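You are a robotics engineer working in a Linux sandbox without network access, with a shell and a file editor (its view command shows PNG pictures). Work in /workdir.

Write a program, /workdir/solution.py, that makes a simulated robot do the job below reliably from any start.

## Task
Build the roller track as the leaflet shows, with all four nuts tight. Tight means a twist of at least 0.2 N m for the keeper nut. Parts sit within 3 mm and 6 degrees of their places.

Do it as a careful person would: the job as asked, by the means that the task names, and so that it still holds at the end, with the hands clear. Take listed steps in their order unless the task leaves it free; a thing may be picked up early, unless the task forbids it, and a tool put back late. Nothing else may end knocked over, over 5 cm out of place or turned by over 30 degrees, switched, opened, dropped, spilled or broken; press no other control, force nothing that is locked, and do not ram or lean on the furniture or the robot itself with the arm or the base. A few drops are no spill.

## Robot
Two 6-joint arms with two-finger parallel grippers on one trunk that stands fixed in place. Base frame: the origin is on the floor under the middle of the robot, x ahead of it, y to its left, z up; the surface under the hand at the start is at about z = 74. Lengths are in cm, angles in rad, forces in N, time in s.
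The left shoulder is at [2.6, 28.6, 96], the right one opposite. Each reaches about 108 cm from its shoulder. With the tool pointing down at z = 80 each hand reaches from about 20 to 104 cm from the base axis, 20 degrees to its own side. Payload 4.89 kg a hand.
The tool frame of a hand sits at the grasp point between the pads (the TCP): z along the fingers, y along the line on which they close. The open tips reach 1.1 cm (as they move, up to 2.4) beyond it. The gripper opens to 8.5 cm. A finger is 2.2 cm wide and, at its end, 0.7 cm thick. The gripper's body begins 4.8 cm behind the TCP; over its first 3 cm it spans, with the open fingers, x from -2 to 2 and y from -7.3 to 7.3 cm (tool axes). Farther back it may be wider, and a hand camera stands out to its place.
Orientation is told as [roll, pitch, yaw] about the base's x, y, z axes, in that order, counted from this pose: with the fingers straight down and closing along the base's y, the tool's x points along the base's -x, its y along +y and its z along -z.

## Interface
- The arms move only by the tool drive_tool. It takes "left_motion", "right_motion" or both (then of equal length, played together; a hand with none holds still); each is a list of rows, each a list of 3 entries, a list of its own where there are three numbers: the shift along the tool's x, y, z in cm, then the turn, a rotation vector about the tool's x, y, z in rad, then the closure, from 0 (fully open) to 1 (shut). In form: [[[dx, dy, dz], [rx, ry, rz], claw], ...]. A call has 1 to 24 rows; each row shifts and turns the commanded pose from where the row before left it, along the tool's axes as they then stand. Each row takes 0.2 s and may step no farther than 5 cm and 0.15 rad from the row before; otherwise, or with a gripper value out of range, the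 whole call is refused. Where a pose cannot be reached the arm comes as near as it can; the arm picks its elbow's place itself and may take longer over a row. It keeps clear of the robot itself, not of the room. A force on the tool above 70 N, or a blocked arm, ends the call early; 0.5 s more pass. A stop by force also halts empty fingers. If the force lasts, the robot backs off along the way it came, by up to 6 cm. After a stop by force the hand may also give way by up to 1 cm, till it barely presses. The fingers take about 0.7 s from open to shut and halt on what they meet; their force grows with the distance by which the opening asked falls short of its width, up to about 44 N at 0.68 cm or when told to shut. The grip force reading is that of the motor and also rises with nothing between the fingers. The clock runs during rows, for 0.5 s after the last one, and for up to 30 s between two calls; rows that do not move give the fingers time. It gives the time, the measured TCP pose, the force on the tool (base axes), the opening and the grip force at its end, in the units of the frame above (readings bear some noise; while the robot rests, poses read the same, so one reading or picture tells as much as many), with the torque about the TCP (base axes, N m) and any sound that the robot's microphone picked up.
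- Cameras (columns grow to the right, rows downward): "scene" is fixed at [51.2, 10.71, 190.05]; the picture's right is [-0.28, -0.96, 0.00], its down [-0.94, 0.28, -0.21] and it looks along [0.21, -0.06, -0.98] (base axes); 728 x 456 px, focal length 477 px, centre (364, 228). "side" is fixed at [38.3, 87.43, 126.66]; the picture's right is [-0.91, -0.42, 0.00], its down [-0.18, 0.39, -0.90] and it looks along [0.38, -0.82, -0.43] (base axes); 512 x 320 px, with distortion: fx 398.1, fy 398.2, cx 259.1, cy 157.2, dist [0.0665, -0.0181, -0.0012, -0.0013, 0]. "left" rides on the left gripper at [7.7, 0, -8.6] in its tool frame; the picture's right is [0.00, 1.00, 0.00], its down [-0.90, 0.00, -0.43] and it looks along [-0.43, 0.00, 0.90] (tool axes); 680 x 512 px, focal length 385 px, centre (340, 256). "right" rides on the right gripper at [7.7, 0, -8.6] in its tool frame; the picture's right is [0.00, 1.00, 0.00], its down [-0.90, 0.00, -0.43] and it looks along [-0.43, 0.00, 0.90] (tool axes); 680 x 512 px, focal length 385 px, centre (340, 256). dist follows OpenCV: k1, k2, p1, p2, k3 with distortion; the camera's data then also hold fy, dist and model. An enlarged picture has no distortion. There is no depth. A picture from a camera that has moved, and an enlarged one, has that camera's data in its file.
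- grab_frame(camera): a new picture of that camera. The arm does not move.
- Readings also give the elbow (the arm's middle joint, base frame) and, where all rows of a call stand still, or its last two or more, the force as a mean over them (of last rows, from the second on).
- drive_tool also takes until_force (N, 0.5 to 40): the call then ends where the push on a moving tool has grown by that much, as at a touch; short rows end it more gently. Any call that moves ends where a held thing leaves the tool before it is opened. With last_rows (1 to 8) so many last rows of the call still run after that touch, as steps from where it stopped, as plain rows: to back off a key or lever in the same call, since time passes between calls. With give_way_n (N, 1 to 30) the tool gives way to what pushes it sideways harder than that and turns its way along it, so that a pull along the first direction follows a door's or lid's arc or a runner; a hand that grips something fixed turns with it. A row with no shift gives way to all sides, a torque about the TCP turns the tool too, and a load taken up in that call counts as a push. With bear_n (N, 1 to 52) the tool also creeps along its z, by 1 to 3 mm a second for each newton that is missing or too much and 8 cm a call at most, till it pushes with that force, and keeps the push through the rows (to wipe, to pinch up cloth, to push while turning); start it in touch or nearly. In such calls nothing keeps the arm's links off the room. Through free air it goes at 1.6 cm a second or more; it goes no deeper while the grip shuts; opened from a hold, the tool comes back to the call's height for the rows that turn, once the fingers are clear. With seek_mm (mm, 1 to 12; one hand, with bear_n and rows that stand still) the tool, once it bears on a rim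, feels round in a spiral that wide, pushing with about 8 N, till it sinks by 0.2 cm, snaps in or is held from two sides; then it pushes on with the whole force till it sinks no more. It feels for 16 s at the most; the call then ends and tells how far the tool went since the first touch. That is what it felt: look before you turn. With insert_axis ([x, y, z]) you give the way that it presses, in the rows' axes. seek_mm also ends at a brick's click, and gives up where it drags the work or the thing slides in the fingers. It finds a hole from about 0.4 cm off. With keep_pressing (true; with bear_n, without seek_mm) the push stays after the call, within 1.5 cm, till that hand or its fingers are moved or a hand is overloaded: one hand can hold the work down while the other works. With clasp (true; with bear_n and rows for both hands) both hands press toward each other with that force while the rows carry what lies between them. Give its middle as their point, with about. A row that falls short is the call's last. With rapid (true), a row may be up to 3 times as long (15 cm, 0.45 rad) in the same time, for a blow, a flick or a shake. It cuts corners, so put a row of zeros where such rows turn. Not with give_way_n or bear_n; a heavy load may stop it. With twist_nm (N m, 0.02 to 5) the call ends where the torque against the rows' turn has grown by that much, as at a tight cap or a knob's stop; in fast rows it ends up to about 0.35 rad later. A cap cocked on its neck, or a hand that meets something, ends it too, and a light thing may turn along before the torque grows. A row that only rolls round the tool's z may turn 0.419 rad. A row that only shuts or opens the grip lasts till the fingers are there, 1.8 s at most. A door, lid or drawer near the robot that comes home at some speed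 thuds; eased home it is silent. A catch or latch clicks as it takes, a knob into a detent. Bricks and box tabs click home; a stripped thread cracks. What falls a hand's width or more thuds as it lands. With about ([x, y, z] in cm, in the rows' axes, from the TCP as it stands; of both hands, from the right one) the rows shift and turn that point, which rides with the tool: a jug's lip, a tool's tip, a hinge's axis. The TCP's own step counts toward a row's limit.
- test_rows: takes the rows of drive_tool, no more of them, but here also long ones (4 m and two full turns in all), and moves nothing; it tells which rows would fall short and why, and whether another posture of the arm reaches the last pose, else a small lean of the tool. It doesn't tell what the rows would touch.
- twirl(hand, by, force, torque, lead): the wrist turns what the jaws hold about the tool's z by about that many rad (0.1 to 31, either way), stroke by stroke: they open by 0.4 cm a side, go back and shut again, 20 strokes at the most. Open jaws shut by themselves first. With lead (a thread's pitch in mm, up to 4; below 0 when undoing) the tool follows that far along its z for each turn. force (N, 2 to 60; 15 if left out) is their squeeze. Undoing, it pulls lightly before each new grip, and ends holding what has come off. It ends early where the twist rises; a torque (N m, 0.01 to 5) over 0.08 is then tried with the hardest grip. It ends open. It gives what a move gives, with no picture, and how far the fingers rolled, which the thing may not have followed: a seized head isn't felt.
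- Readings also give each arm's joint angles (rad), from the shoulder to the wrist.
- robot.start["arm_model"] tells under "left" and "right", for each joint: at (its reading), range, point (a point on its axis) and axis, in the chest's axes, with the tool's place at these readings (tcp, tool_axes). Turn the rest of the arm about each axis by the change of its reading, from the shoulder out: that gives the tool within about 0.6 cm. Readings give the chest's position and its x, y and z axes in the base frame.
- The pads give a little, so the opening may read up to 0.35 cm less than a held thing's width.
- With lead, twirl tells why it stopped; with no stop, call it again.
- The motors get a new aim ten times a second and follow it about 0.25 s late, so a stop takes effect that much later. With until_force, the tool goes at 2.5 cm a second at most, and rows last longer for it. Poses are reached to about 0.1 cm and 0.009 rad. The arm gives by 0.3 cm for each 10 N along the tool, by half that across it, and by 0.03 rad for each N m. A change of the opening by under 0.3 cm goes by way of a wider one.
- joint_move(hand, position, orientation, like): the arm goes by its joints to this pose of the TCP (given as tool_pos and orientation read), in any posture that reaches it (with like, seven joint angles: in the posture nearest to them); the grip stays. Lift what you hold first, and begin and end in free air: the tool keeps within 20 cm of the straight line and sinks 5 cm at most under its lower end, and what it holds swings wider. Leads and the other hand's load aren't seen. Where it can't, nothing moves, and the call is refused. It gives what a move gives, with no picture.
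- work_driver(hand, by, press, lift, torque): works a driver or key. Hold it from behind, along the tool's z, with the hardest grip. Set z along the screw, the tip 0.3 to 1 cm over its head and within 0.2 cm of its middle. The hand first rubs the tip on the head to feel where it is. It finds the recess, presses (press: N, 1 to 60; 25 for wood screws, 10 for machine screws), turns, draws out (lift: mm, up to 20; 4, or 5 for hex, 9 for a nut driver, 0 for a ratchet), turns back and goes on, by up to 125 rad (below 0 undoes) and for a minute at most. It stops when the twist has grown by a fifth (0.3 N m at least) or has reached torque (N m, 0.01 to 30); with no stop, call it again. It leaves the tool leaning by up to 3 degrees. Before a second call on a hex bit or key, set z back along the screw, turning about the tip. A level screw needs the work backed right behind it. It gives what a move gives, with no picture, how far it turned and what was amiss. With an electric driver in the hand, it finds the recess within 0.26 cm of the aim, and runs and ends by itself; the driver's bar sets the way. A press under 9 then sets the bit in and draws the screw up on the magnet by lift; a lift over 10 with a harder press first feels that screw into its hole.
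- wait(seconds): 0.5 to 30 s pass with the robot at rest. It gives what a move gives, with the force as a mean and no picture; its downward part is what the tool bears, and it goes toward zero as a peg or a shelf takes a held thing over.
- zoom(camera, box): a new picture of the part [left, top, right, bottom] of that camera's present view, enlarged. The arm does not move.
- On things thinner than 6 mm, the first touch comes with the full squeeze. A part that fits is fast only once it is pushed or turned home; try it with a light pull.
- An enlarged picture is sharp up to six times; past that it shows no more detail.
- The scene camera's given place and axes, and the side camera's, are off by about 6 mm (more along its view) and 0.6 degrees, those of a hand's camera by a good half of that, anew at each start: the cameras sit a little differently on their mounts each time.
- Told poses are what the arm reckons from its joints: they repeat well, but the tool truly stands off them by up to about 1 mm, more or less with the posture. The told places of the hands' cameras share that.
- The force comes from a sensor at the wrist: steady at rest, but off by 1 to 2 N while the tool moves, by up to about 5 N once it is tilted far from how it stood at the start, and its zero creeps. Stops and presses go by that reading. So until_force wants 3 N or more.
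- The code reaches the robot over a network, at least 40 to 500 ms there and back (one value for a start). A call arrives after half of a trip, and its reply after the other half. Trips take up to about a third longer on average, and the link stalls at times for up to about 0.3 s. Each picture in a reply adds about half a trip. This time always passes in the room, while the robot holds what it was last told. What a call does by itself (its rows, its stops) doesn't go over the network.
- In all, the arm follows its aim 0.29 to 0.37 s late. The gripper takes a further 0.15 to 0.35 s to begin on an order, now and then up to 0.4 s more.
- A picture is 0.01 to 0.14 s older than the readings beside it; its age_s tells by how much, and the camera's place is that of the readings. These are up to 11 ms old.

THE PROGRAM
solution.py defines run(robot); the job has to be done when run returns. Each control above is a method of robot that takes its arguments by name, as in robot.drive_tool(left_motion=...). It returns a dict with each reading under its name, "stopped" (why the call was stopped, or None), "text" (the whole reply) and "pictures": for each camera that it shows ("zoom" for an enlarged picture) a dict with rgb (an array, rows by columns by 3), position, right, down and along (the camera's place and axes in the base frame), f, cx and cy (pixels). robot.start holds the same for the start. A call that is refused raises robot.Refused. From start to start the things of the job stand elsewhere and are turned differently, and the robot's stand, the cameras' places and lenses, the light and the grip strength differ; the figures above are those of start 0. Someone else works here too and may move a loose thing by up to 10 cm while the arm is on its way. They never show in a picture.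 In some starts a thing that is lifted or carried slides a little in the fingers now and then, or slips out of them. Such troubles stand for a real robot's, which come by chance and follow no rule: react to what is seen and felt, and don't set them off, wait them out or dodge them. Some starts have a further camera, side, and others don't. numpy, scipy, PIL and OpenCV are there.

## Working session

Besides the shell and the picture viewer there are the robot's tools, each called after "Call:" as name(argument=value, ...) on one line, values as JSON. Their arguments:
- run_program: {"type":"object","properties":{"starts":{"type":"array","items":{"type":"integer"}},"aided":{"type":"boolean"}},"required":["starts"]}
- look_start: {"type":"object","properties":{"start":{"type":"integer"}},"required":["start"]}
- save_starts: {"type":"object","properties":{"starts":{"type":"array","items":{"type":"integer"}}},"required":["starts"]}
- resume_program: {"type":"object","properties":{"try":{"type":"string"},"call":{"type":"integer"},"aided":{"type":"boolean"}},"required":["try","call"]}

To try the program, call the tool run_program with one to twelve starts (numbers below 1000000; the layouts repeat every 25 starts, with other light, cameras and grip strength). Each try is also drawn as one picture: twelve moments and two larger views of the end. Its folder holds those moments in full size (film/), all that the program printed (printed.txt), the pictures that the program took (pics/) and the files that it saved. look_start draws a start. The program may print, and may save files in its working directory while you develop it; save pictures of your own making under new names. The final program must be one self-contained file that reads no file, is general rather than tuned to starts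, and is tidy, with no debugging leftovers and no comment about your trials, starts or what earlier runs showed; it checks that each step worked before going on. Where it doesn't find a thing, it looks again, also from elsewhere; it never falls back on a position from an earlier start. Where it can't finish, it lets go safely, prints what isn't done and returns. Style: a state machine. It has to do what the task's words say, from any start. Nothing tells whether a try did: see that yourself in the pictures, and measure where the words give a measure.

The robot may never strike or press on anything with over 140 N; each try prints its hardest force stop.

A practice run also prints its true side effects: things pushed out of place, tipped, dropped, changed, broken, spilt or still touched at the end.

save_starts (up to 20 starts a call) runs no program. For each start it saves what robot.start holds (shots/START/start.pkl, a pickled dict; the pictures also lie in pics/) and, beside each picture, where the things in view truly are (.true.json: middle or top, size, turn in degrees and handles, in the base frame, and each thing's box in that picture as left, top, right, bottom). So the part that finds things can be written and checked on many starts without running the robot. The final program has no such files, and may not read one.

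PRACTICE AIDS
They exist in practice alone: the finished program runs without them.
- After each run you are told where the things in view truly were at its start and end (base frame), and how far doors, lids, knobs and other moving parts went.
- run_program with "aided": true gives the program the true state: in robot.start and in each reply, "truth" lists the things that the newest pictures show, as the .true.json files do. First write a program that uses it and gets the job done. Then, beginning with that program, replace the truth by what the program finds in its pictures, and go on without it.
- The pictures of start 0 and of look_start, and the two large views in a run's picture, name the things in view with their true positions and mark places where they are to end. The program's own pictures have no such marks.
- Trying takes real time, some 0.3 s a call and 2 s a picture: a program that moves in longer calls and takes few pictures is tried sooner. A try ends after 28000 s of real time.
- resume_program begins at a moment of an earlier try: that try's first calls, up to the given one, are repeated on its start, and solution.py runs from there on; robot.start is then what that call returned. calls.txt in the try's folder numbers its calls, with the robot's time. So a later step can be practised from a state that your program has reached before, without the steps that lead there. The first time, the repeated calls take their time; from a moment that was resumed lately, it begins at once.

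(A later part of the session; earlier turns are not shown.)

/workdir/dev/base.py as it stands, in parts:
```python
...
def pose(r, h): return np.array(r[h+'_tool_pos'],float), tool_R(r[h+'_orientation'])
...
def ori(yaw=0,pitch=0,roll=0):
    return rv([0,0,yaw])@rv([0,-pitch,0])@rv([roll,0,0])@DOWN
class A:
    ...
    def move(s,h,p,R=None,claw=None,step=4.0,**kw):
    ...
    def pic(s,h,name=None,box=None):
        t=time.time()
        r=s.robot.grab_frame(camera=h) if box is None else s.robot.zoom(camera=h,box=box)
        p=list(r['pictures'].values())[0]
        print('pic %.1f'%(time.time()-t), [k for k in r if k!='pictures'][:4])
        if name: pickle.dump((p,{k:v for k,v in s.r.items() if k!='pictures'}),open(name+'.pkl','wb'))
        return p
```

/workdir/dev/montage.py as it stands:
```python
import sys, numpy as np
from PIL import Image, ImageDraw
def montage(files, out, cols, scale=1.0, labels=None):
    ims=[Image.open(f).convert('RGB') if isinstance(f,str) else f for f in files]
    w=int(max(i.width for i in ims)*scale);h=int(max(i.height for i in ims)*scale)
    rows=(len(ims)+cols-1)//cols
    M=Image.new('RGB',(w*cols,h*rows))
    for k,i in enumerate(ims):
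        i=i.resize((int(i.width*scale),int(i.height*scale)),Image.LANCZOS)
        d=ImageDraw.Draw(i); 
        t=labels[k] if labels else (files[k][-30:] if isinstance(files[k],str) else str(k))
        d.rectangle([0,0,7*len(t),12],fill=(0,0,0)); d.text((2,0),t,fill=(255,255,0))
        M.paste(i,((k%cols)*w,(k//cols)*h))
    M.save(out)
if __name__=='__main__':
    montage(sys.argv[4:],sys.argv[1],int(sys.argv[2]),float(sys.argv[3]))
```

View /workdir/dev/m1.png

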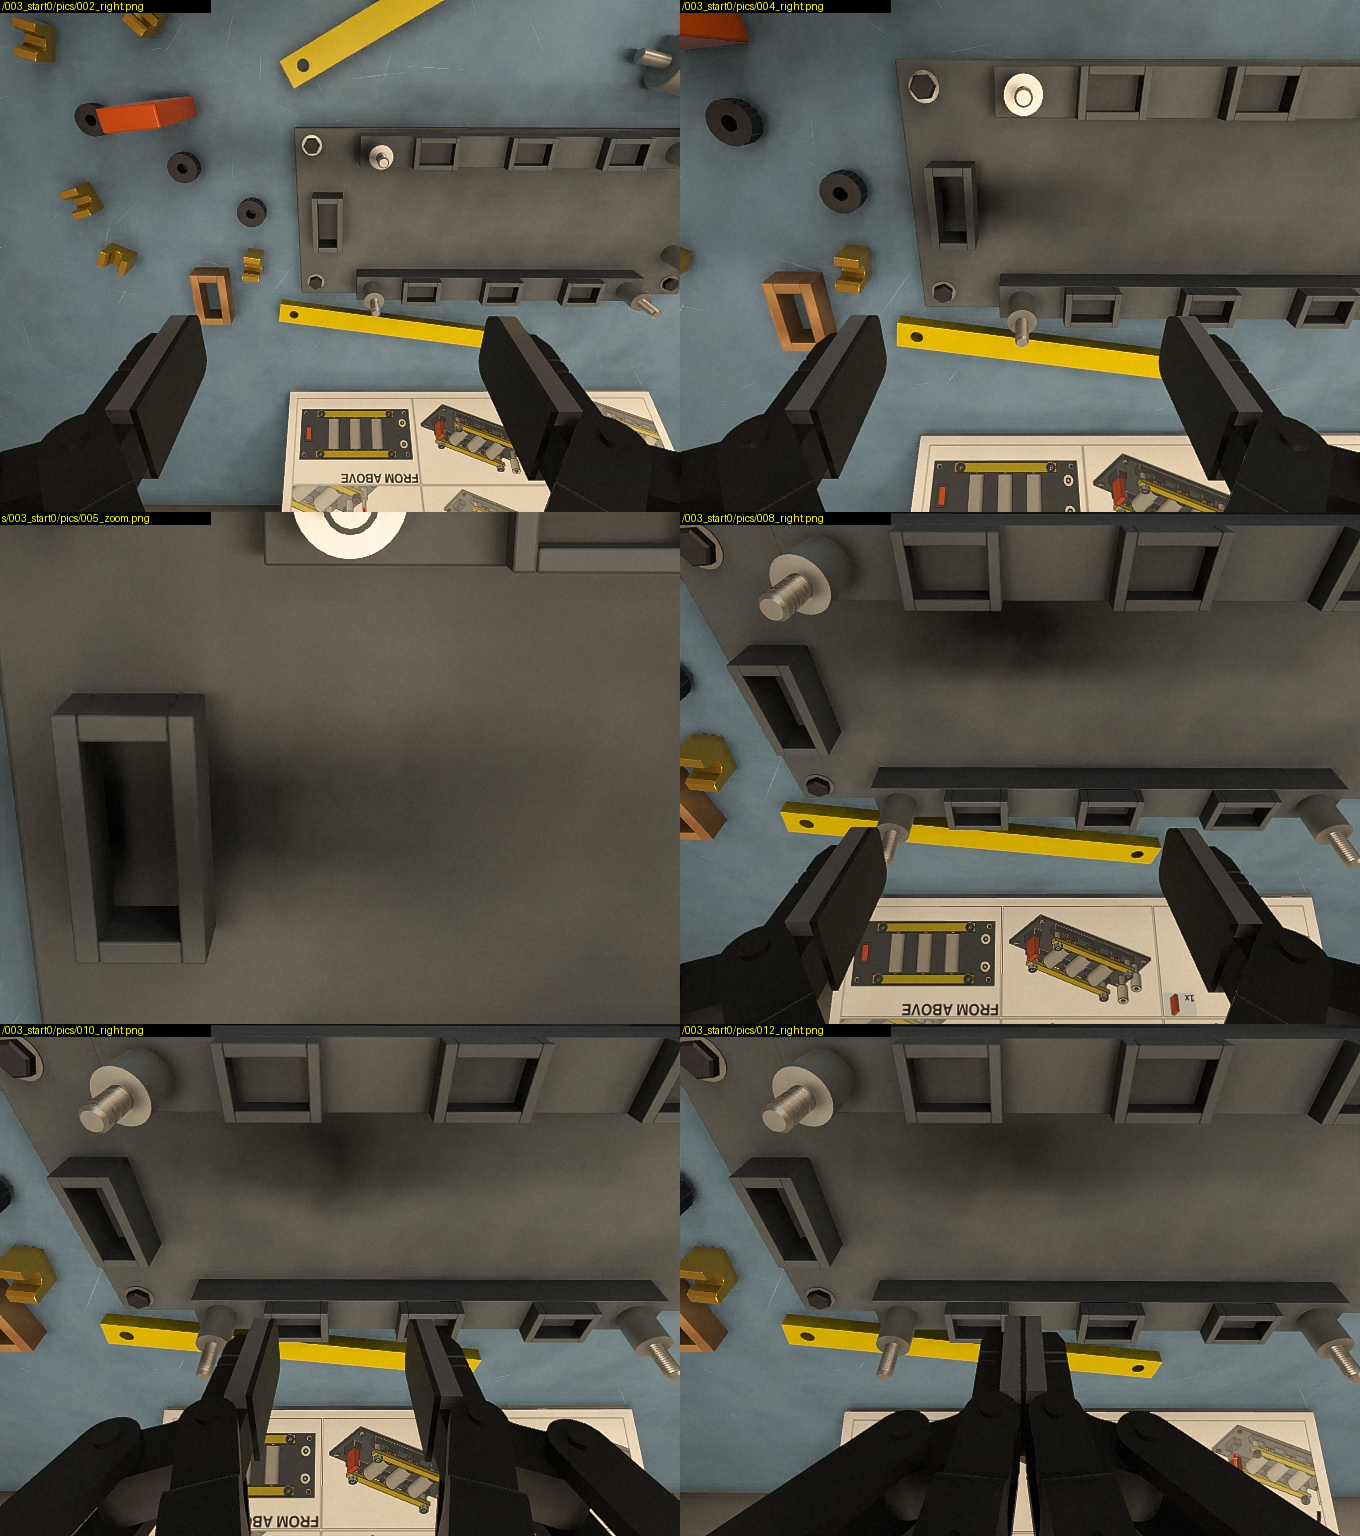

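View /workdir/dev/m2.png

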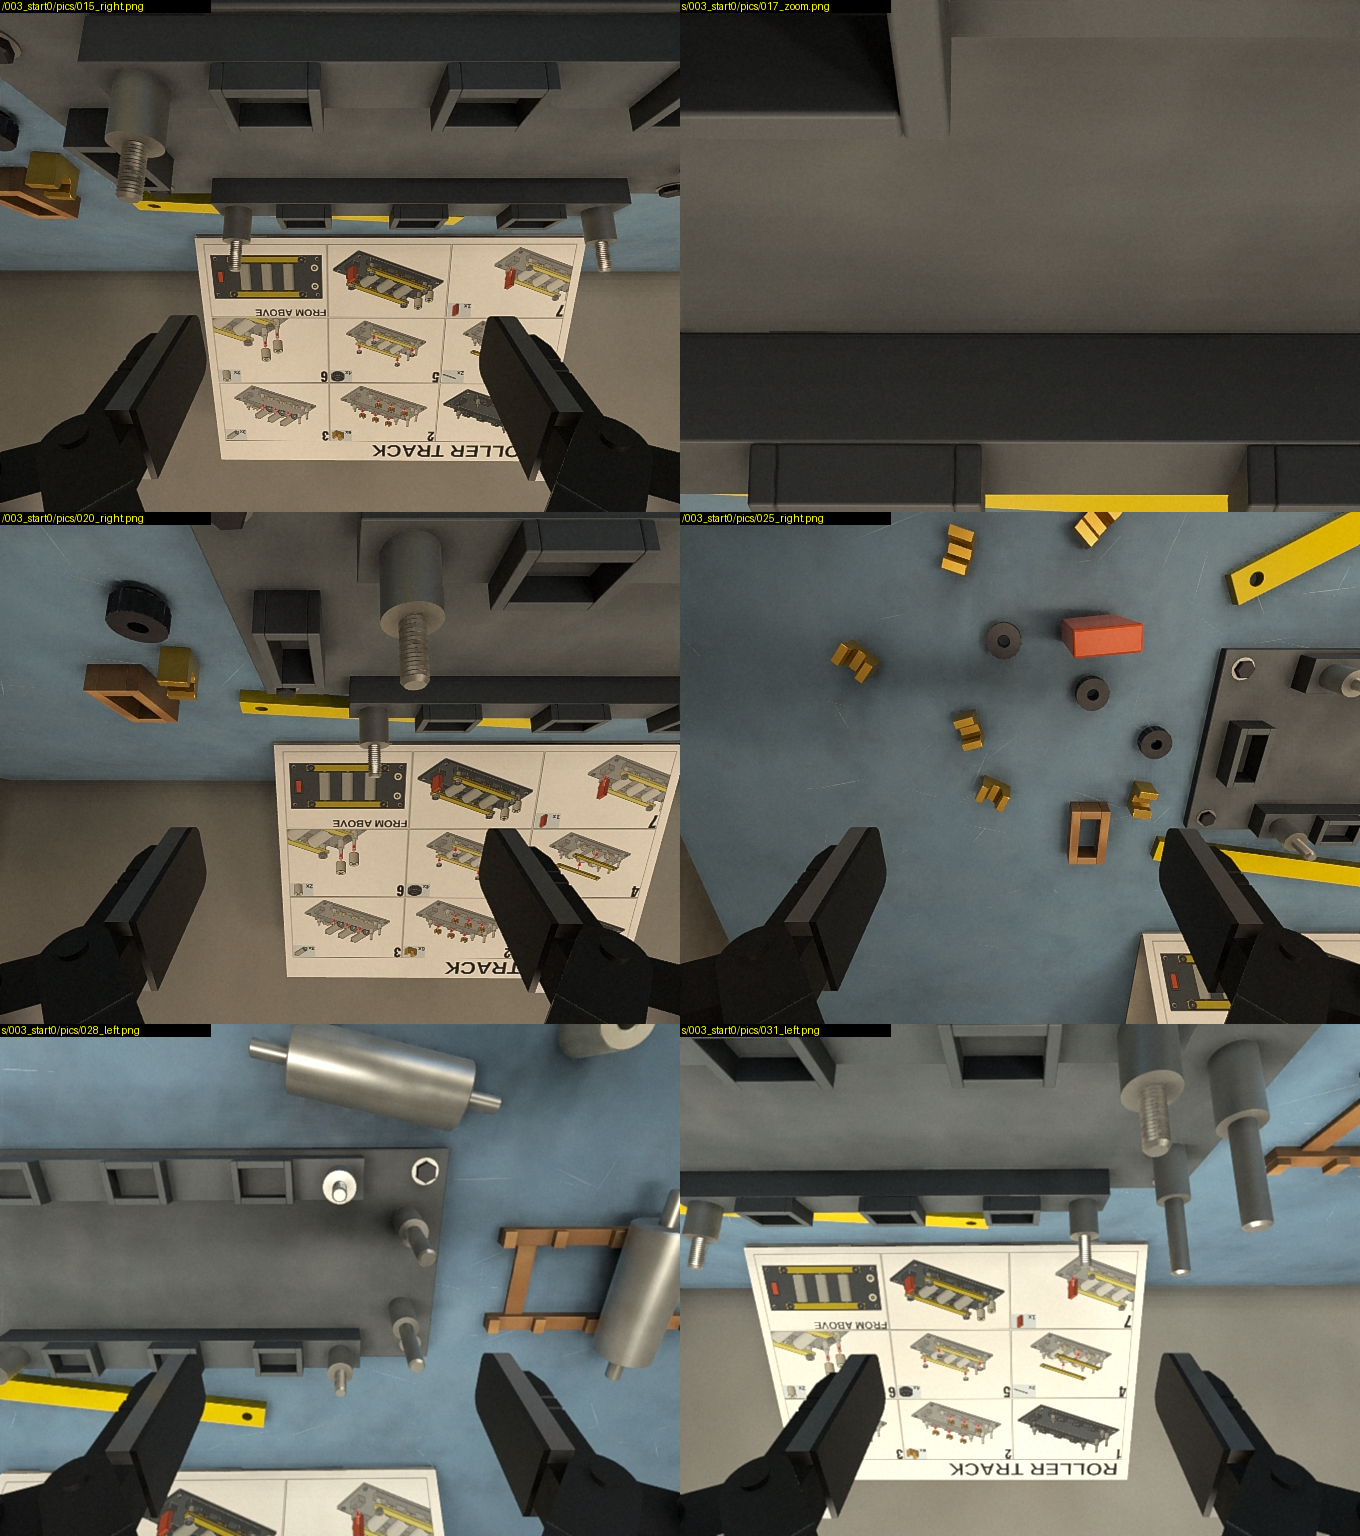

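```bash
cd /workdir; cat > dev/tri.py <<'EOF'
import pickle, numpy as np
def load(n,run='003_start0'): return pickle.load(open(f'/workdir/runs/{run}/{n}.pkl','rb'))
def ray(p,u,v):
    d=p['right']*(u-p['cx'])/p['f']+p['down']*(v-p['cy'])/p['f']+p['along']; return np.array(p['position']),d/np.linalg.norm(d)
def tri(obs,run='003_start0'):
    A=np.zeros((3,3));b=np.zeros(3);rs=[]
    for n,u,v in obs:
        o,d=ray(load(n,run)[0],u,v);M=np.eye(3)-np.outer(d,d);A+=M;b+=M@o;rs.append((o,M))
    x=np.linalg.solve(A,b); return np.round(x,2),np.round([np.linalg.norm(M@(x-o)) for o,M in rs],2)
def onz(n,u,v,z,run='003_start0'):
    o,d=ray(load(n,run)[0],u,v); return np.round(o+d*(z-o[2])/d[2],2)
if __name__=='__main__':
    print('corner',tri([('a1',296,128),('a2',217,60),('a8',545,138)]))
    print('bolt',tri([('a1',312,145),('a2',244,86),('a8',564,158)]))
    print('farbolt',tri([('a1',316,282),('a2',263,293),('a8',527,307),('a3',138,276)]))
    print('studtip',tri([('a1',383,161),('a2',343,96),('a3',93,94),('a6',129,193),('a7',415,169)]))
    print('spacer',tri([('a1',381,156),('a2',343,94),('a3',120,72),('a6',134,149),('a7',413,107)]))
    print('farstudtip',tri([('a1',376,312),('a2',341,341),('a6',235,269),('a7',374,263)]))
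    print('farspacer',tri([('a1',373,301),('a2',341,322),('a6',236,239),('a7',374,229)]))
    print('farLstudtip',tri([('a1',655,312),('a3',670,349),('a6',604,269)]))
    print('pocket1 corner far-right outer',tri([('a1',419,169),('a2',403,120),('a3',221,98),('a6',228,131),('a7',500,97)]))
    print('pocket1 corner far-left outer',tri([('a1',459,169),('a2',467,120),('a3',321,98),('a6',323,131),('a7',603,97)]))
    print('pocket1 corner near-right outer',tri([('a1',419,140),('a2',404,66),('a3',210,19),('a6',213,90),('a7',499,45)]))
    print('pocket2 corner far-right outer',tri([('a1',513,169),('a2',554,120),('a3',443,98),('a6',443,131)]))
    print('socket near-right outer',tri([('a1',312,198),('a2',245,167),('a3',47,147)]))
    print('socket far-left outer',tri([('a1',342,251),('a2',295,250),('a3',149,243)]))
    print('rail far, near top right',tri([('a1',357,277),('a2',320,286),('a3',192,276),('a6',211,203),('a7',350,191)]))
    print('rail far, near bottom right',tri([('a1',357,269),('a2',319,274),('a3',199,255),('a6',213,178),('a7',350,165)]))
    print('rail far, near top left',tri([('a3',668,276),('a6',631,203)]))
    print('L near studtip',tri([('b1',339,170),('b2',475,126)]))
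    print('L near spacer',tri([('b1',339,163),('b2',472,62)]))
    print('L far studtip',tri([('b1',339,367),('b2',405,239)]))
    print('L near pin tip',tri([('b1',426,233),('b2',578,199)]))
    print('L near pin collar',tri([('b1',413,204),('b2',561,94)]))
    print('L far pin tip',tri([('b1',417,340),('b2',501,248)]))
    print('L far pin collar',tri([('b1',406,302),('b2',494,173)]))
    print(onz('b1',448,125,74.9),onz('b1',425,147,75.2))
EOF
python3 dev/tri.py; python3 -c "
import scipy,cv2,PIL,numpy;print(scipy.__version__,cv2.__version__,PIL.__version__,numpy.__version__)
try:
  import matplotlib;print('mpl')
except Exception as e: print(e)
try:
  import numba;print('numba')
except Exception as e: print(e)"; which gcc cc
```

```text
corner (array([ 76.6 , -18.72,  74.8 ]), array([0.11, 0.06, 0.06]))
bolt (array([ 77.92, -17.3 ,  75.41]), array([0.1 , 0.01, 0.11]))
farbolt (array([ 91.13, -17.37,  75.33]), array([0.11, 0.05, 0.08, 0.02]))
studtip (array([ 78.15, -11.88,  80.64]), array([0.07, 0.03, 0.1 , 0.1 , 0.05]))
spacer (array([ 78.12, -11.87,  78.93]), array([0.07, 0.06, 0.04, 0.06, 0.08]))
farstudtip (array([ 91.18, -11.9 ,  80.52]), array([0.11, 0.11, 0.02, 0.01]))
farspacer (array([ 91.35, -11.93,  78.4 ]), array([0.05, 0.1 , 0.08, 0.1 ]))
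farLstudtip (array([91.09, 12.15, 80.58]), array([0.12, 0.09, 0.04]))
pocket1 corner far-right outer (array([79.29, -8.92, 77.82]), array([0.29, 0.21, 0.29, 0.25, 0.11]))
pocket1 corner far-left outer (array([79.39, -5.53, 77.65]), array([0.16, 0.09, 0.1 , 0.12, 0.03]))
pocket1 corner near-right outer (array([77.08, -9.09, 77.55]), array([0.31, 0.25, 0.13, 0.1 , 0.62]))
pocket2 corner far-right outer (array([79.42, -1.09, 77.64]), array([0.09, 0.11, 0.08, 0.09]))
socket near-right outer (array([ 82.  , -17.4 ,  76.66]), array([0.06, 0.09, 0.13]))
socket far-left outer (array([ 87.07, -14.77,  76.87]), array([0.12, 0.09, 0.03]))
rail far, near top right (array([ 89.92, -13.36,  76.44]), array([0.06, 0.06, 0.06, 0.04, 0.01]))
rail far, near bottom right (array([ 89.91, -13.38,  74.73]), array([0.11, 0.12, 0.07, 0.07, 0.05]))
rail far, near top left (array([90.02, 13.85, 76.43]), array([0.05, 0.05]))
L near studtip (array([78.88, 12.06, 80.98]), array([0.02, 0.02]))
L near spacer (array([78.96, 12.11, 78.76]), array([0.08, 0.08]))
L far studtip (array([91.85, 12.06, 80.87]), array([0.05, 0.05]))
L near pin tip (array([81.83, 16.61, 82.13]), array([0.09, 0.09]))
L near pin collar (array([81.68, 16.56, 77.9 ]), array([0.01, 0.01]))
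L far pin tip (array([88.6 , 16.63, 82.25]), array([0.02, 0.02]))
L far pin collar (array([88.72, 16.67, 77.89]), array([0.03, 0.03]))
[77.4  18.96 74.9 ] [78.72 17.56 75.2 ]
1.16.1 4.12.0 12.3.0 2.3.5
No module named 'matplotlib'
No module named 'numba'which: no gcc in (/usr/local/sbin:/usr/local/bin:/usr/sbin:/usr/bin:/sbin:/bin)
which: no cc in (/usr/local/sbin:/usr/local/bin:/usr/sbin:/usr/bin:/sbin:/bin)
```

```bash
cd /workdir; cat >> dev/base.py <<'EOF'
def project(c,P):
    d=np.asarray(P,float)-c['position']; z=d@c['along']
    return np.stack([c['cx']+c['f']*(d@c['right'])/z, c['cy']+c['f']*(d@c['down'])/z],-1)
CAMP=np.array([7.7,0,-8.6]); CAMR=np.array([[0,1,0],[-0.903,0,-0.4295],[-0.4295,0,0.903]])
def handcam(r,h):
    p,R=pose(r,h); ax=CAMR@R.T
    return dict(position=p+R@CAMP,right=ax[0],down=ax[1],along=ax[2],f=385.2,cx=340,cy=256)
def zbox(c,P,k,W=680,H=512):
    u,v=project(c,P); w,h=W/k/2,H/k/2
    u=np.clip(u,w,W-w);v=np.clip(v,h,H-h)
    return [int(u-w),int(v-h),int(u+w),int(v+h)]
EOF
cat > dev/e2.py <<'EOF'
def run(robot):
    t0=time.time(); print('T0',time.time())
    a=A(robot)
    side=robot.start['pictures']['side']
    P=np.array([65,30,100.])
    d=P-side['position']; d/=np.linalg.norm(d)
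    z=np.array([0,0,-1.]); z-=d*(d@z); z/=np.linalg.norm(z)
    y=-d; R1=np.stack([np.cross(y,z),y,z],1)
    x=d;  R2=np.stack([x,np.cross(z,x),z],1)
    for n,R,cl in (('g1',R1,0),('g2',R2,0),('g3',R2,0.35),('g4',R2,0.65),('g5',R2,1)):
        a.move('left',P+z*5,R,claw=cl); r=robot.wait(seconds=0.5); a.r=r
        a.pic('side',n,zbox(side,P-z*3,2.2 if n in('g1','g2') else 3.5,512,320))
        a.pic('left',n+'c')
    a.claw['left']=0
    def look(h,P,name,k=3,views=((0,0,6),(0.9,0.0,8),(-0.9,0.3,6))):
        for i,(yaw,pitch,back) in enumerate(views):
            R=ori(yaw,pitch); a.move(h,np.array(P)+[0,0,back+3],R)
            a.pic(h,name+str(i),zbox(handcam(a.r,h),P,k))
    look('left',[70.6,26.2,76],'guide',3)
    look('left',[73.1,14.2,75.9],'roller',1.4)
    look('left',[86.5,32.9,75],'rack',1.0,((0,0,10),(0.9,0,12),(-0.9,0.0,9)))
    look('left',[85,14,78],'pins',1.3,((0,0,8),(0.9,0,10),(-1.2,0.0,7),(-2.3,0.0,7)))
    a.move('left',[60,35,105],ori())
    look('right',[70.7,-38.3,75.1],'block',5,((0,0,6),(1.2,0.0,6),(-0.9,0.3,6)))
    look('right',[84.4,-23.2,74.8],'nut',5,((0,0,6),(0.9,0.0,6),(0,0.6,6)))
    look('right',[75.6,-29.2,77.7],'stop',2.5,((0,0,6),(1.2,0.0,6)))
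    look('right',[93,-26,75],'holder',2.5,((0,0.3,8),(1.2,0.3,8)))
    look('right',[78.5,-7.5,77],'pocket',4,((0,0,6),(1.2,0.0,6),(-1.2,0,6),(0,-0.4,6)))
    look('right',[78.5,-12,79],'stud',4,((0,0,6),(1.2,0.0,6),(0,0.5,4)))
    look('right',[85,-16,76],'socket',3,((0,0,6),(1.2,0.0,6),(-1.2,0,6)))
    look('right',[72.3,-18,74.5],'bar',4,((0,0,7),(1.2,0.0,7)))
    look('right',[85,0,76],'plate',1,((0,0,22),(1.3,0.0,18),(-1.3,0,18),(2.5,0,15)))
    print('T1',time.time()-t0)
EOF
cat dev/base.py dev/e2.py > solution.py
```

```text
(no output)
```

Call:
run_program(starts=[0,25])

```text
start 0: the program ran to its end; ended at 135 s after 99 calls; force stops 0; side effects: none; picture: runs/004_start0/film.png
truly, at the start (base frame, cm): bearing block middle [83.3, -38.3, 75.1], turned -164.0 degrees; bearing block middle [69.1, -29.4, 75.1], turned -44.0 degrees; bearing block middle [89.8, -23.5, 75.1], turned -9.0 degrees; bearing block middle [70.7, -38.3, 75.1], turned -17.0 degrees; bearing block middle [77.9, -46.4, 75.1], turned 50.0 degrees; bearing block middle [89.2, -36.6, 75.1], turned 63.0 degrees; track roller middle [73.1, 14.2, 75.9], turned 168.0 degrees; track roller middle [86.5, 32.9, 76.7], turned -90.0 degrees; track roller middle [84.5, 44.6, 75.9], turned -107.0 degrees; keeper bar middle [66.7, -7.4, 74.5], turned -62.0 degrees; guide roller middle [70.6, 26.2, 76.0], turned 70.0 degrees; keeper bar middle [97.4, -8.0, 74.5], turned -99.0 degrees; guide roller middle [62.6, 13.7, 76.0], turned 169.0 degrees; length stop middle [75.6, -29.2, 77.7], turned -175.0 degrees; keeper nut middle [80.3, -28.7, 74.8], turned -48.0 degrees; keeper nut middle [84.4, -23.2, 74.8], turned 75.0 degrees
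truly, at the end (base frame, cm): bearing block middle [83.3, -38.3, 75.1], turned -164.0 degrees; bearing block middle [69.1, -29.4, 75.1], turned -44.0 degrees; bearing block middle [89.8, -23.5, 75.1], turned -9.0 degrees; bearing block middle [70.7, -38.3, 75.1], turned -17.0 degrees; bearing block middle [77.9, -46.4, 75.1], turned 50.0 degrees; bearing block middle [89.2, -36.6, 75.1], turned 63.0 degrees; track roller middle [73.1, 14.2, 75.9], turned 168.0 degrees; track roller middle [86.5, 32.9, 76.7], turned -90.0 degrees; track roller middle [84.5, 44.6, 75.9], turned -107.0 degrees; keeper bar middle [66.7, -7.4, 74.5], turned -62.0 degrees; guide roller middle [70.6, 26.2, 76.0], turned 70.0 degrees; keeper bar middle [97.4, -8.0, 74.5], turned -99.0 degrees; guide roller middle [62.6, 13.7, 76.0], turned 169.0 degrees; length stop middle [75.6, -29.2, 77.7], turned -175.0 degrees; keeper nut middle [80.3, -28.7, 74.8], turned -48.0 degrees; keeper nut middle [84.4, -23.2, 74.8], turned 75.0 degrees
, -0.8] op 8.53 None clk 101.1 real 1.0 []
pic 0.9 ['stopped', 'text', '4.00 times; it has an f, cx and cy of its own']
move right [ 78.5 -12.   88. ] -> [ 78.5  -11.94  88.  ] rot err [ 0.002 -0.001  0.001] F [0.0, 0.0, 0.0] op 8.53 None clk 103.8 real 2.6 []
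pic 1.3 ['stopped', 'text', '4.00 times; it has an f, cx and cy of its own']
move right [ 78.5 -12.   86. ] -> [ 78.53 -12.    86.04] rot err [ 0.004 -0.003  0.002] F [0.8, 0.4, 0.1] op 8.53 None clk 106.8 real 2.1 []
pic 0.9 ['stopped', 'text', '4.00 times; it has an f, cx and cy of its own']
move right [ 85 -16  85] -> [ 85.   -16.01  85.07] rot err [-0.002 -0.002 -0.   ] F [-0.2, 0.2, -0.1] op 8.53 None clk 108.7 real 1.3 []
pic 1.0 ['stopped', 'text', '2.99 times; it has an f, cx and cy of its own']
move right [ 85 -16  85] -> [ 85.02 -16.01  84.92] rot err [-0.001  0.003 -0.004] F [0.0, -0.3, -0.1] op 8.53 None clk 111.5 real 1.8 []
pic 1.2 ['stopped', 'text', '2.99 times; it has an f, cx and cy of its own']
move right [ 85 -16  85] -> [ 85.03 -16.    84.94] rot err [-0.001  0.002 -0.003] F [0.3, -0.2, 0.3] op 8.53 None clk 116.0 real 3.3 []
pic 0.9 ['stopped', 'text', '2.99 times; it has an f, cx and cy of its own']
move right [ 72.3 -18.   84.5] -> [ 72.27 -18.13  84.44] rot err [-0.002 -0.004  0.002] F [0.2, -0.2, 0.0] op 8.53 None clk 118.8 real 1.7 []
pic 1.2 ['stopped', 'text', '4.00 times; it has an f, cx and cy of its own']
move right [ 72.3 -18.   84.5] -> [ 72.29 -18.01  84.52] rot err [ 0.003 -0.001  0.001] F [0.6, -0.5, -0.1] op 8.53 None clk 121.5 real 1.6 []
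pic 0.9 ['stopped', 'text', '4.00 times; it has an f, cx and cy of its own']
move right [ 85   0 101] -> [83.92 -1.39 99.72] rot err [ 0.003 -0.004  0.091] F [0.6, 0.3, 0.0] op 8.53 None clk 124.3 real 2.0 []
pic 1.0 ['stopped', 'text', '1.00 times; it has an f, cx and cy of its own']
move right [85  0 97] -> [84.38 -0.73 98.11] rot err [ 0.008 -0.005 -0.539] F [0.2, 0.2, 0.3] op 8.53 None clk 126.4 real 1.3 []
pic 1.4 ['stopped', 'text', '1.00 times; it has an f, cx and cy of its own']
move right [85  0 97] -> [84.49 -0.37 97.38] rot err [-0.003 -0.011  0.824] F [0.0, 0.1, 0.0] op 8.53 None clk 129.4 real 2.1 []
pic 1.1 ['stopped', 'text', '1.00 times; it has an f, cx and cy of its own']
move right [85  0 94] -> [ 8.495e+01 -2.000e-02  9.408e+01] rot err [-0.     0.005  0.003] F [0.3, -0.3, 0.1] op 8.53 None clk 134.7 real 3.4 []
pic 1.6 ['stopped', 'text', '1.00 times; it has an f, cx and cy of its own']
T1 154.1469566822052

start 25: the program ran to its end; ended at 144 s after 99 calls; force stops 0; side effects: none; picture: runs/004_start25/film.png
truly, at the start (base frame, cm): bearing block middle [83.3, -38.3, 75.1], turned -164.0 degrees; bearing block middle [69.1, -29.4, 75.1], turned -44.0 degrees; bearing block middle [89.8, -23.5, 75.1], turned -9.0 degrees; bearing block middle [70.7, -38.3, 75.1], turned -17.0 degrees; bearing block middle [77.9, -46.4, 75.1], turned 50.0 degrees; bearing block middle [89.2, -36.6, 75.1], turned 63.0 degrees; track roller middle [73.1, 14.2, 75.9], turned 168.0 degrees; track roller middle [86.5, 32.9, 76.7], turned -90.0 degrees; track roller middle [84.5, 44.6, 75.9], turned -107.0 degrees; keeper bar middle [66.7, -7.4, 74.5], turned -62.0 degrees; guide roller middle [70.6, 26.2, 76.0], turned 70.0 degrees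; keeper bar middle [97.4, -8.0, 74.5], turned -99.0 degrees; guide roller middle [62.6, 13.7, 76.0], turned 169.0 degrees; length stop middle [75.6, -29.2, 77.7], turned -175.0 degrees; keeper nut middle [80.3, -28.7, 74.8], turned -48.0 degrees; keeper nut middle [84.4, -23.2, 74.8], turned 75.0 degrees
truly, at the end (base frame, cm): bearing block middle [83.3, -38.3, 75.1], turned -164.0 degrees; bearing block middle [69.1, -29.4, 75.1], turned -44.0 degrees; bearing block middle [89.8, -23.5, 75.1], turned -9.0 degrees; bearing block middle [70.7, -38.3, 75.1], turned -17.0 degrees; bearing block middle [77.9, -46.4, 75.1], turned 50.0 degrees; bearing block middle [89.2, -36.6, 75.1], turned 63.0 degrees; track roller middle [73.1, 14.2, 75.9], turned 168.0 degrees; track roller middle [86.5, 32.9, 76.7], turned -90.0 degrees; track roller middle [84.5, 44.6, 75.9], turned -107.0 degrees; keeper bar middle [66.7, -7.4, 74.5], turned -62.0 degrees; guide roller middle [70.6, 26.2, 76.0], turned 70.0 degrees; keeper bar middle [97.4, -8.0, 74.5], turned -99.0 degrees; guide roller middle [62.6, 13.7, 76.0], turned 169.0 degrees; length stop middle [75.6, -29.2, 77.7], turned -175.0 degrees; keeper nut middle [80.3, -28.7, 74.8], turned -48.0 degrees; keeper nut middle [84.4, -23.2, 74.8], turned 75.0 degrees
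6] op 8.51 None clk 107.4 real 1.0 []
pic 0.9 ['stopped', 'text', '4.00 times; it has an f, cx and cy of its own']
move right [ 78.5 -12.   88. ] -> [ 78.5  -11.99  87.99] rot err [-0.002 -0.003 -0.003] F [-0.2, 0.0, -0.6] op 8.51 None clk 110.4 real 1.7 []
pic 1.3 ['stopped', 'text', '4.00 times; it has an f, cx and cy of its own']
move right [ 78.5 -12.   86. ] -> [ 78.48 -12.01  85.96] rot err [0.004 0.003 0.   ] F [0.4, 0.2, -0.3] op 8.51 None clk 113.5 real 2.2 []
pic 0.9 ['stopped', 'text', '4.00 times; it has an f, cx and cy of its own']
move right [ 85 -16  85] -> [ 85.03 -16.02  85.08] rot err [ 0.    -0.002  0.004] F [-0.4, 0.4, -0.2] op 8.51 None clk 115.5 real 1.6 []
pic 1.0 ['stopped', 'text', '2.99 times; it has an f, cx and cy of its own']
move right [ 85 -16  85] -> [ 84.99 -15.95  84.99] rot err [ 0.001 -0.003  0.003] F [-0.3, -0.1, -0.1] op 8.51 None clk 118.4 real 1.6 []
pic 1.2 ['stopped', 'text', '2.99 times; it has an f, cx and cy of its own']
move right [ 85 -16  85] -> [ 85.02 -15.98  84.97] rot err [-0.004  0.004 -0.003] F [-0.2, 0.6, -0.2] op 8.51 None clk 123.2 real 2.7 []
pic 0.9 ['stopped', 'text', '2.99 times; it has an f, cx and cy of its own']
move right [ 72.3 -18.   84.5] -> [ 72.29 -17.99  84.53] rot err [ 0.002 -0.    -0.003] F [-0.2, 0.2, 0.1] op 8.51 None clk 126.1 real 2.9 []
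pic 1.2 ['stopped', 'text', '4.00 times; it has an f, cx and cy of its own']
move right [ 72.3 -18.   84.5] -> [ 72.3  -17.98  84.51] rot err [0.001 0.003 0.006] F [-0.4, -0.2, 0.3] op 8.51 None clk 129.0 real 1.6 []
pic 1.0 ['stopped', 'text', '4.00 times; it has an f, cx and cy of its own']
move right [ 85   0 101] -> [84.03 -1.32 99.82] rot err [-0.001 -0.011  0.079] F [-0.5, 0.4, -0.7] op 8.51 None clk 132.2 real 1.8 []
pic 1.1 ['stopped', 'text', '1.00 times; it has an f, cx and cy of its own']
move right [85  0 97] -> [84.34 -0.69 98.06] rot err [ 0.008 -0.004 -0.478] F [-0.4, -0.3, 0.3] op 8.51 None clk 134.5 real 1.5 []
pic 1.4 ['stopped', 'text', '1.00 times; it has an f, cx and cy of its own']
move right [85  0 97] -> [84.57 -0.31 97.22] rot err [-0.003 -0.011  0.797] F [0.0, 0.0, 0.2] op 8.51 None clk 137.8 real 2.1 []
pic 1.0 ['stopped', 'text', '1.00 times; it has an f, cx and cy of its own']
move right [85  0 94] -> [ 8.503e+01 -3.000e-02  9.389e+01] rot err [ 0.004  0.002 -0.   ] F [-0.7, -0.5, -0.6] op 8.51 None clk 143.3 real 3.6 []
pic 1.6 ['stopped', 'text', '1.00 times; it has an f, cx and cy of its own']
T1 157.1110486984253
```

```bash
cd /workdir; ls runs/; grep -h '^T' runs/00[45]*/printed.txt; grep move runs/004_start0/printed.txt | cut -c1-150 | head -60
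```

```text
002_start0
003_start0
004_start0
004_start25
T0 1798049501.8242972
T1 154.1469566822052
T0 1798049501.8281405
T1 157.1110486984253
move left [64.18 31.76 95.39] -> [64.24 31.79 95.41] rot err [-0.002  0.003  0.001] F [0.4, 1.0, -0.1] op 8.53 None clk 2.1 real 1.8 []
move left [64.18 31.76 95.39] -> [64.2  31.78 95.4 ] rot err [ 0.004 -0.005 -0.002] F [0.5, 0.9, -0.2] op 8.53 None clk 6.8 real 2.6 []
move left [64.18 31.76 95.39] -> [64.2  31.77 95.4 ] rot err [ 0.003 -0.004 -0.003] F [0.3, 0.9, -0.5] op 5.51 None clk 9.9 real 1.4 []
move left [64.18 31.76 95.39] -> [64.21 31.76 95.41] rot err [-0.004  0.003  0.003] F [0.2, 0.9, -0.4] op 2.92 None clk 13.0 real 1.5 []
move left [64.18 31.76 95.39] -> [64.21 31.77 95.41] rot err [-0.004  0.003  0.003] F [0.5, 0.5, -0.4] op 0.0 None clk 16.0 real 1.4 []
move left [70.6 26.2 85. ] -> [70.59 26.2  84.94] rot err [ 0.002 -0.004  0.   ] F [-0.4, 0.2, 0.2] op 8.53 None clk 21.2 real 3.2 []
move left [70.6 26.2 87. ] -> [70.55 26.18 87.  ] rot err [-0.001  0.001 -0.001] F [0.2, 0.2, -0.8] op 8.53 None clk 23.6 real 2.2 []
move left [70.6 26.2 85. ] -> [70.6  26.23 85.02] rot err [ 0.004 -0.002  0.004] F [-0.6, -0.7, 0.1] op 8.53 None clk 27.2 real 3.3 []
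move left [73.1 14.2 84.9] -> [73.04 14.14 84.9 ] rot err [-0.002  0.    -0.004] F [0.0, -0.5, 0.5] op 8.53 None clk 29.5 real 2.0 []
move left [73.1 14.2 86.9] -> [73.07 14.19 86.97] rot err [-0.002  0.001  0.004] F [-0.6, 0.3, -0.5] op 8.53 None clk 31.9 real 2.2 []
move left [73.1 14.2 84.9] -> [73.16 14.2  84.83] rot err [ 0.002 -0.003 -0.003] F [-0.2, -0.2, 0.3] op 8.53 None clk 35.6 real 3.6 []
move left [86.5 32.9 88. ] -> [86.5  32.97 87.95] rot err [-0.002  0.004 -0.002] F [-0.4, 0.1, 0.0] op 8.53 None clk 38.0 real 1.9 []
move left [86.5 32.9 90. ] -> [86.49 32.84 90.  ] rot err [-0.003 -0.     0.004] F [-0.2, -0.1, -0.3] op 8.53 None clk 40.3 real 1.7 []
move left [86.5 32.9 87. ] -> [86.49 32.85 86.93] rot err [ 0.003 -0.    -0.004] F [0.3, -0.1, -0.1] op 8.53 None clk 43.9 real 2.8 []
move left [85 14 89] -> [85.08 14.03 88.96] rot err [ 0.005  0.003 -0.   ] F [0.0, -0.2, 0.1] op 8.53 None clk 46.2 real 1.9 []
move left [85 14 91] -> [85.   14.02 91.04] rot err [-0.004 -0.002  0.004] F [0.1, -0.3, -0.5] op 8.53 None clk 48.5 real 2.3 []
move left [85 14 88] -> [85.   14.   88.05] rot err [ 0.002  0.001 -0.004] F [0.2, -0.1, -0.4] op 8.53 None clk 52.7 real 2.4 []
move left [85 14 88] -> [85.01 13.99 87.96] rot err [ 0.001 -0.001  0.003] F [-0.3, 0.5, 0.1] op 8.53 None clk 55.2 real 1.5 []
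move left [ 60  35 105] -> [ 59.93  35.   104.92] rot err [0.    0.    0.004] F [0.2, 0.0, 0.2] op 8.53 None clk 59.5 real 3.4 []
move right [ 70.7 -38.3  84.1] -> [ 70.69 -38.3   84.14] rot err [0.    0.002 0.   ] F [0.1, -0.4, 0.2] op 8.53 None clk 61.5 real 1.9 []
move right [ 70.7 -38.3  84.1] -> [ 70.69 -38.29  84.13] rot err [ 0.001  0.002 -0.001] F [0.0, -0.6, 0.4] op 8.53 None clk 64.3 real 1.6 []
move right [ 70.7 -38.3  84.1] -> [ 70.69 -38.32  84.11] rot err [ 0.001 -0.001  0.002] F [0.5, 0.3, -0.3] op 8.53 None clk 68.5 real 2.9 []
move right [ 84.4 -23.2  83.8] -> [ 84.37 -23.16  83.78] rot err [-0.007 -0.002 -0.003] F [-0.3, -0.2, 0.2] op 8.53 None clk 70.8 real 1.5 []
move right [ 84.4 -23.2  83.8] -> [ 84.43 -23.27  83.78] rot err [0.003 0.    0.008] F [0.3, -0.3, -0.3] op 8.53 None clk 73.3 real 1.6 []
move right [ 84.4 -23.2  83.8] -> [ 84.36 -23.21  83.84] rot err [ 0.002  0.001 -0.006] F [0.4, 1.0, -0.5] op 8.53 None clk 75.8 real 1.5 []
move right [ 75.6 -29.2  86.7] -> [ 75.61 -29.19  86.68] rot err [ 0.001 -0.007 -0.002] F [0.3, -0.2, -0.2] op 8.53 None clk 77.8 real 1.3 []
move right [ 75.6 -29.2  86.7] -> [ 75.61 -29.21  86.66] rot err [0.001 0.002 0.003] F [0.3, -0.6, -0.1] op 8.53 None clk 80.5 real 2.0 []
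move right [ 93 -26  86] -> [ 93.   -25.99  85.94] rot err [ 0.     0.    -0.002] F [0.4, 0.1, 0.3] op 8.53 None clk 83.5 real 2.0 []
move right [ 93 -26  86] -> [ 92.95 -25.99  85.99] rot err [-0.003  0.006  0.   ] F [0.2, 0.4, 0.1] op 8.53 None clk 86.3 real 1.6 []
move right [78.5 -7.5 86. ] -> [78.51 -7.55 85.97] rot err [-0.002 -0.003 -0.002] F [0.5, -0.5, 0.1] op 8.53 None clk 89.1 real 1.7 []
move right [78.5 -7.5 86. ] -> [78.52 -7.45 85.99] rot err [ 0.003 -0.001  0.004] F [0.1, -0.6, 0.3] op 8.53 None clk 91.9 real 2.4 []
move right [78.5 -7.5 86. ] -> [78.51 -7.45 85.99] rot err [ 0.001 -0.002 -0.004] F [-0.1, -0.2, -0.3] op 8.53 None clk 96.4 real 2.6 []
move right [78.5 -7.5 86. ] -> [78.45 -7.49 85.98] rot err [-0.     0.002  0.005] F [-0.1, -1.2, 0.5] op 8.53 None clk 99.6 real 3.0 []
move right [ 78.5 -12.   88. ] -> [ 78.49 -11.97  87.98] rot err [-0.004  0.001 -0.004] F [0.4, 0.6, -0.8] op 8.53 None clk 101.1 real 1.0 []
move right [ 78.5 -12.   88. ] -> [ 78.5  -11.94  88.  ] rot err [ 0.002 -0.001  0.001] F [0.0, 0.0, 0.0] op 8.53 None clk 103.8 real 2.6 []
move right [ 78.5 -12.   86. ] -> [ 78.53 -12.    86.04] rot err [ 0.004 -0.003  0.002] F [0.8, 0.4, 0.1] op 8.53 None clk 106.8 real 2.1 []
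move right [ 85 -16  85] -> [ 85.   -16.01  85.07] rot err [-0.002 -0.002 -0.   ] F [-0.2, 0.2, -0.1] op 8.53 None clk 108.7 real 1.3 []
move right [ 85 -16  85] -> [ 85.02 -16.01  84.92] rot err [-0.001  0.003 -0.004] F [0.0, -0.3, -0.1] op 8.53 None clk 111.5 real 1.8 []
move right [ 85 -16  85] -> [ 85.03 -16.    84.94] rot err [-0.001  0.002 -0.003] F [0.3, -0.2, 0.3] op 8.53 None clk 116.0 real 3.3 []
move right [ 72.3 -18.   84.5] -> [ 72.27 -18.13  84.44] rot err [-0.002 -0.004  0.002] F [0.2, -0.2, 0.0] op 8.53 None clk 118.8 real 1.7 []
move right [ 72.3 -18.   84.5] -> [ 72.29 -18.01  84.52] rot err [ 0.003 -0.001  0.001] F [0.6, -0.5, -0.1] op 8.53 None clk 121.5 real 1.6 []
move right [ 85   0 101] -> [83.92 -1.39 99.72] rot err [ 0.003 -0.004  0.091] F [0.6, 0.3, 0.0] op 8.53 None clk 124.3 real 2.0 []
move right [85  0 97] -> [84.38 -0.73 98.11] rot err [ 0.008 -0.005 -0.539] F [0.2, 0.2, 0.3] op 8.53 None clk 126.4 real 1.3 []
move right [85  0 97] -> [84.49 -0.37 97.38] rot err [-0.003 -0.011  0.824] F [0.0, 0.1, 0.0] op 8.53 None clk 129.4 real 2.1 []
move right [85  0 94] -> [ 8.495e+01 -2.000e-02  9.408e+01] rot err [-0.     0.005  0.003] F [0.3, -0.3, 0.1] op 8.53 None clk 134.7 real 3.4 []
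```

```bash
cd /workdir; cat > dev/pk.py <<'EOF'
import sys,pickle
sys.path.insert(0,'/workdir/dev')
from montage import montage
from PIL import Image
run,out,cols,scale=sys.argv[1:5]
ims=[Image.fromarray(pickle.load(open(f'/workdir/runs/{run}/{n}.pkl','rb'))[0]['rgb']) for n in sys.argv[5:]]
montage(ims,out,int(cols),float(scale),sys.argv[5:])
EOF
python3 dev/pk.py 004_start0 dev/m1.png 2 1.5 g1 g2 g3 g4 g5;python3 dev/pk.py 004_start0 dev/m2.png 3 0.8 guide0 guide1 roller0 roller1 rack0 rack1 pins0 pins2 pins3; python3 dev/pk.py 004_start0 dev/m3.png 3 0.8 block0 block1 block2 nut0 nut1 nut2 stop0 holder0 bar0 pocket0 stud2 socket1
```

```text
(no output)
```

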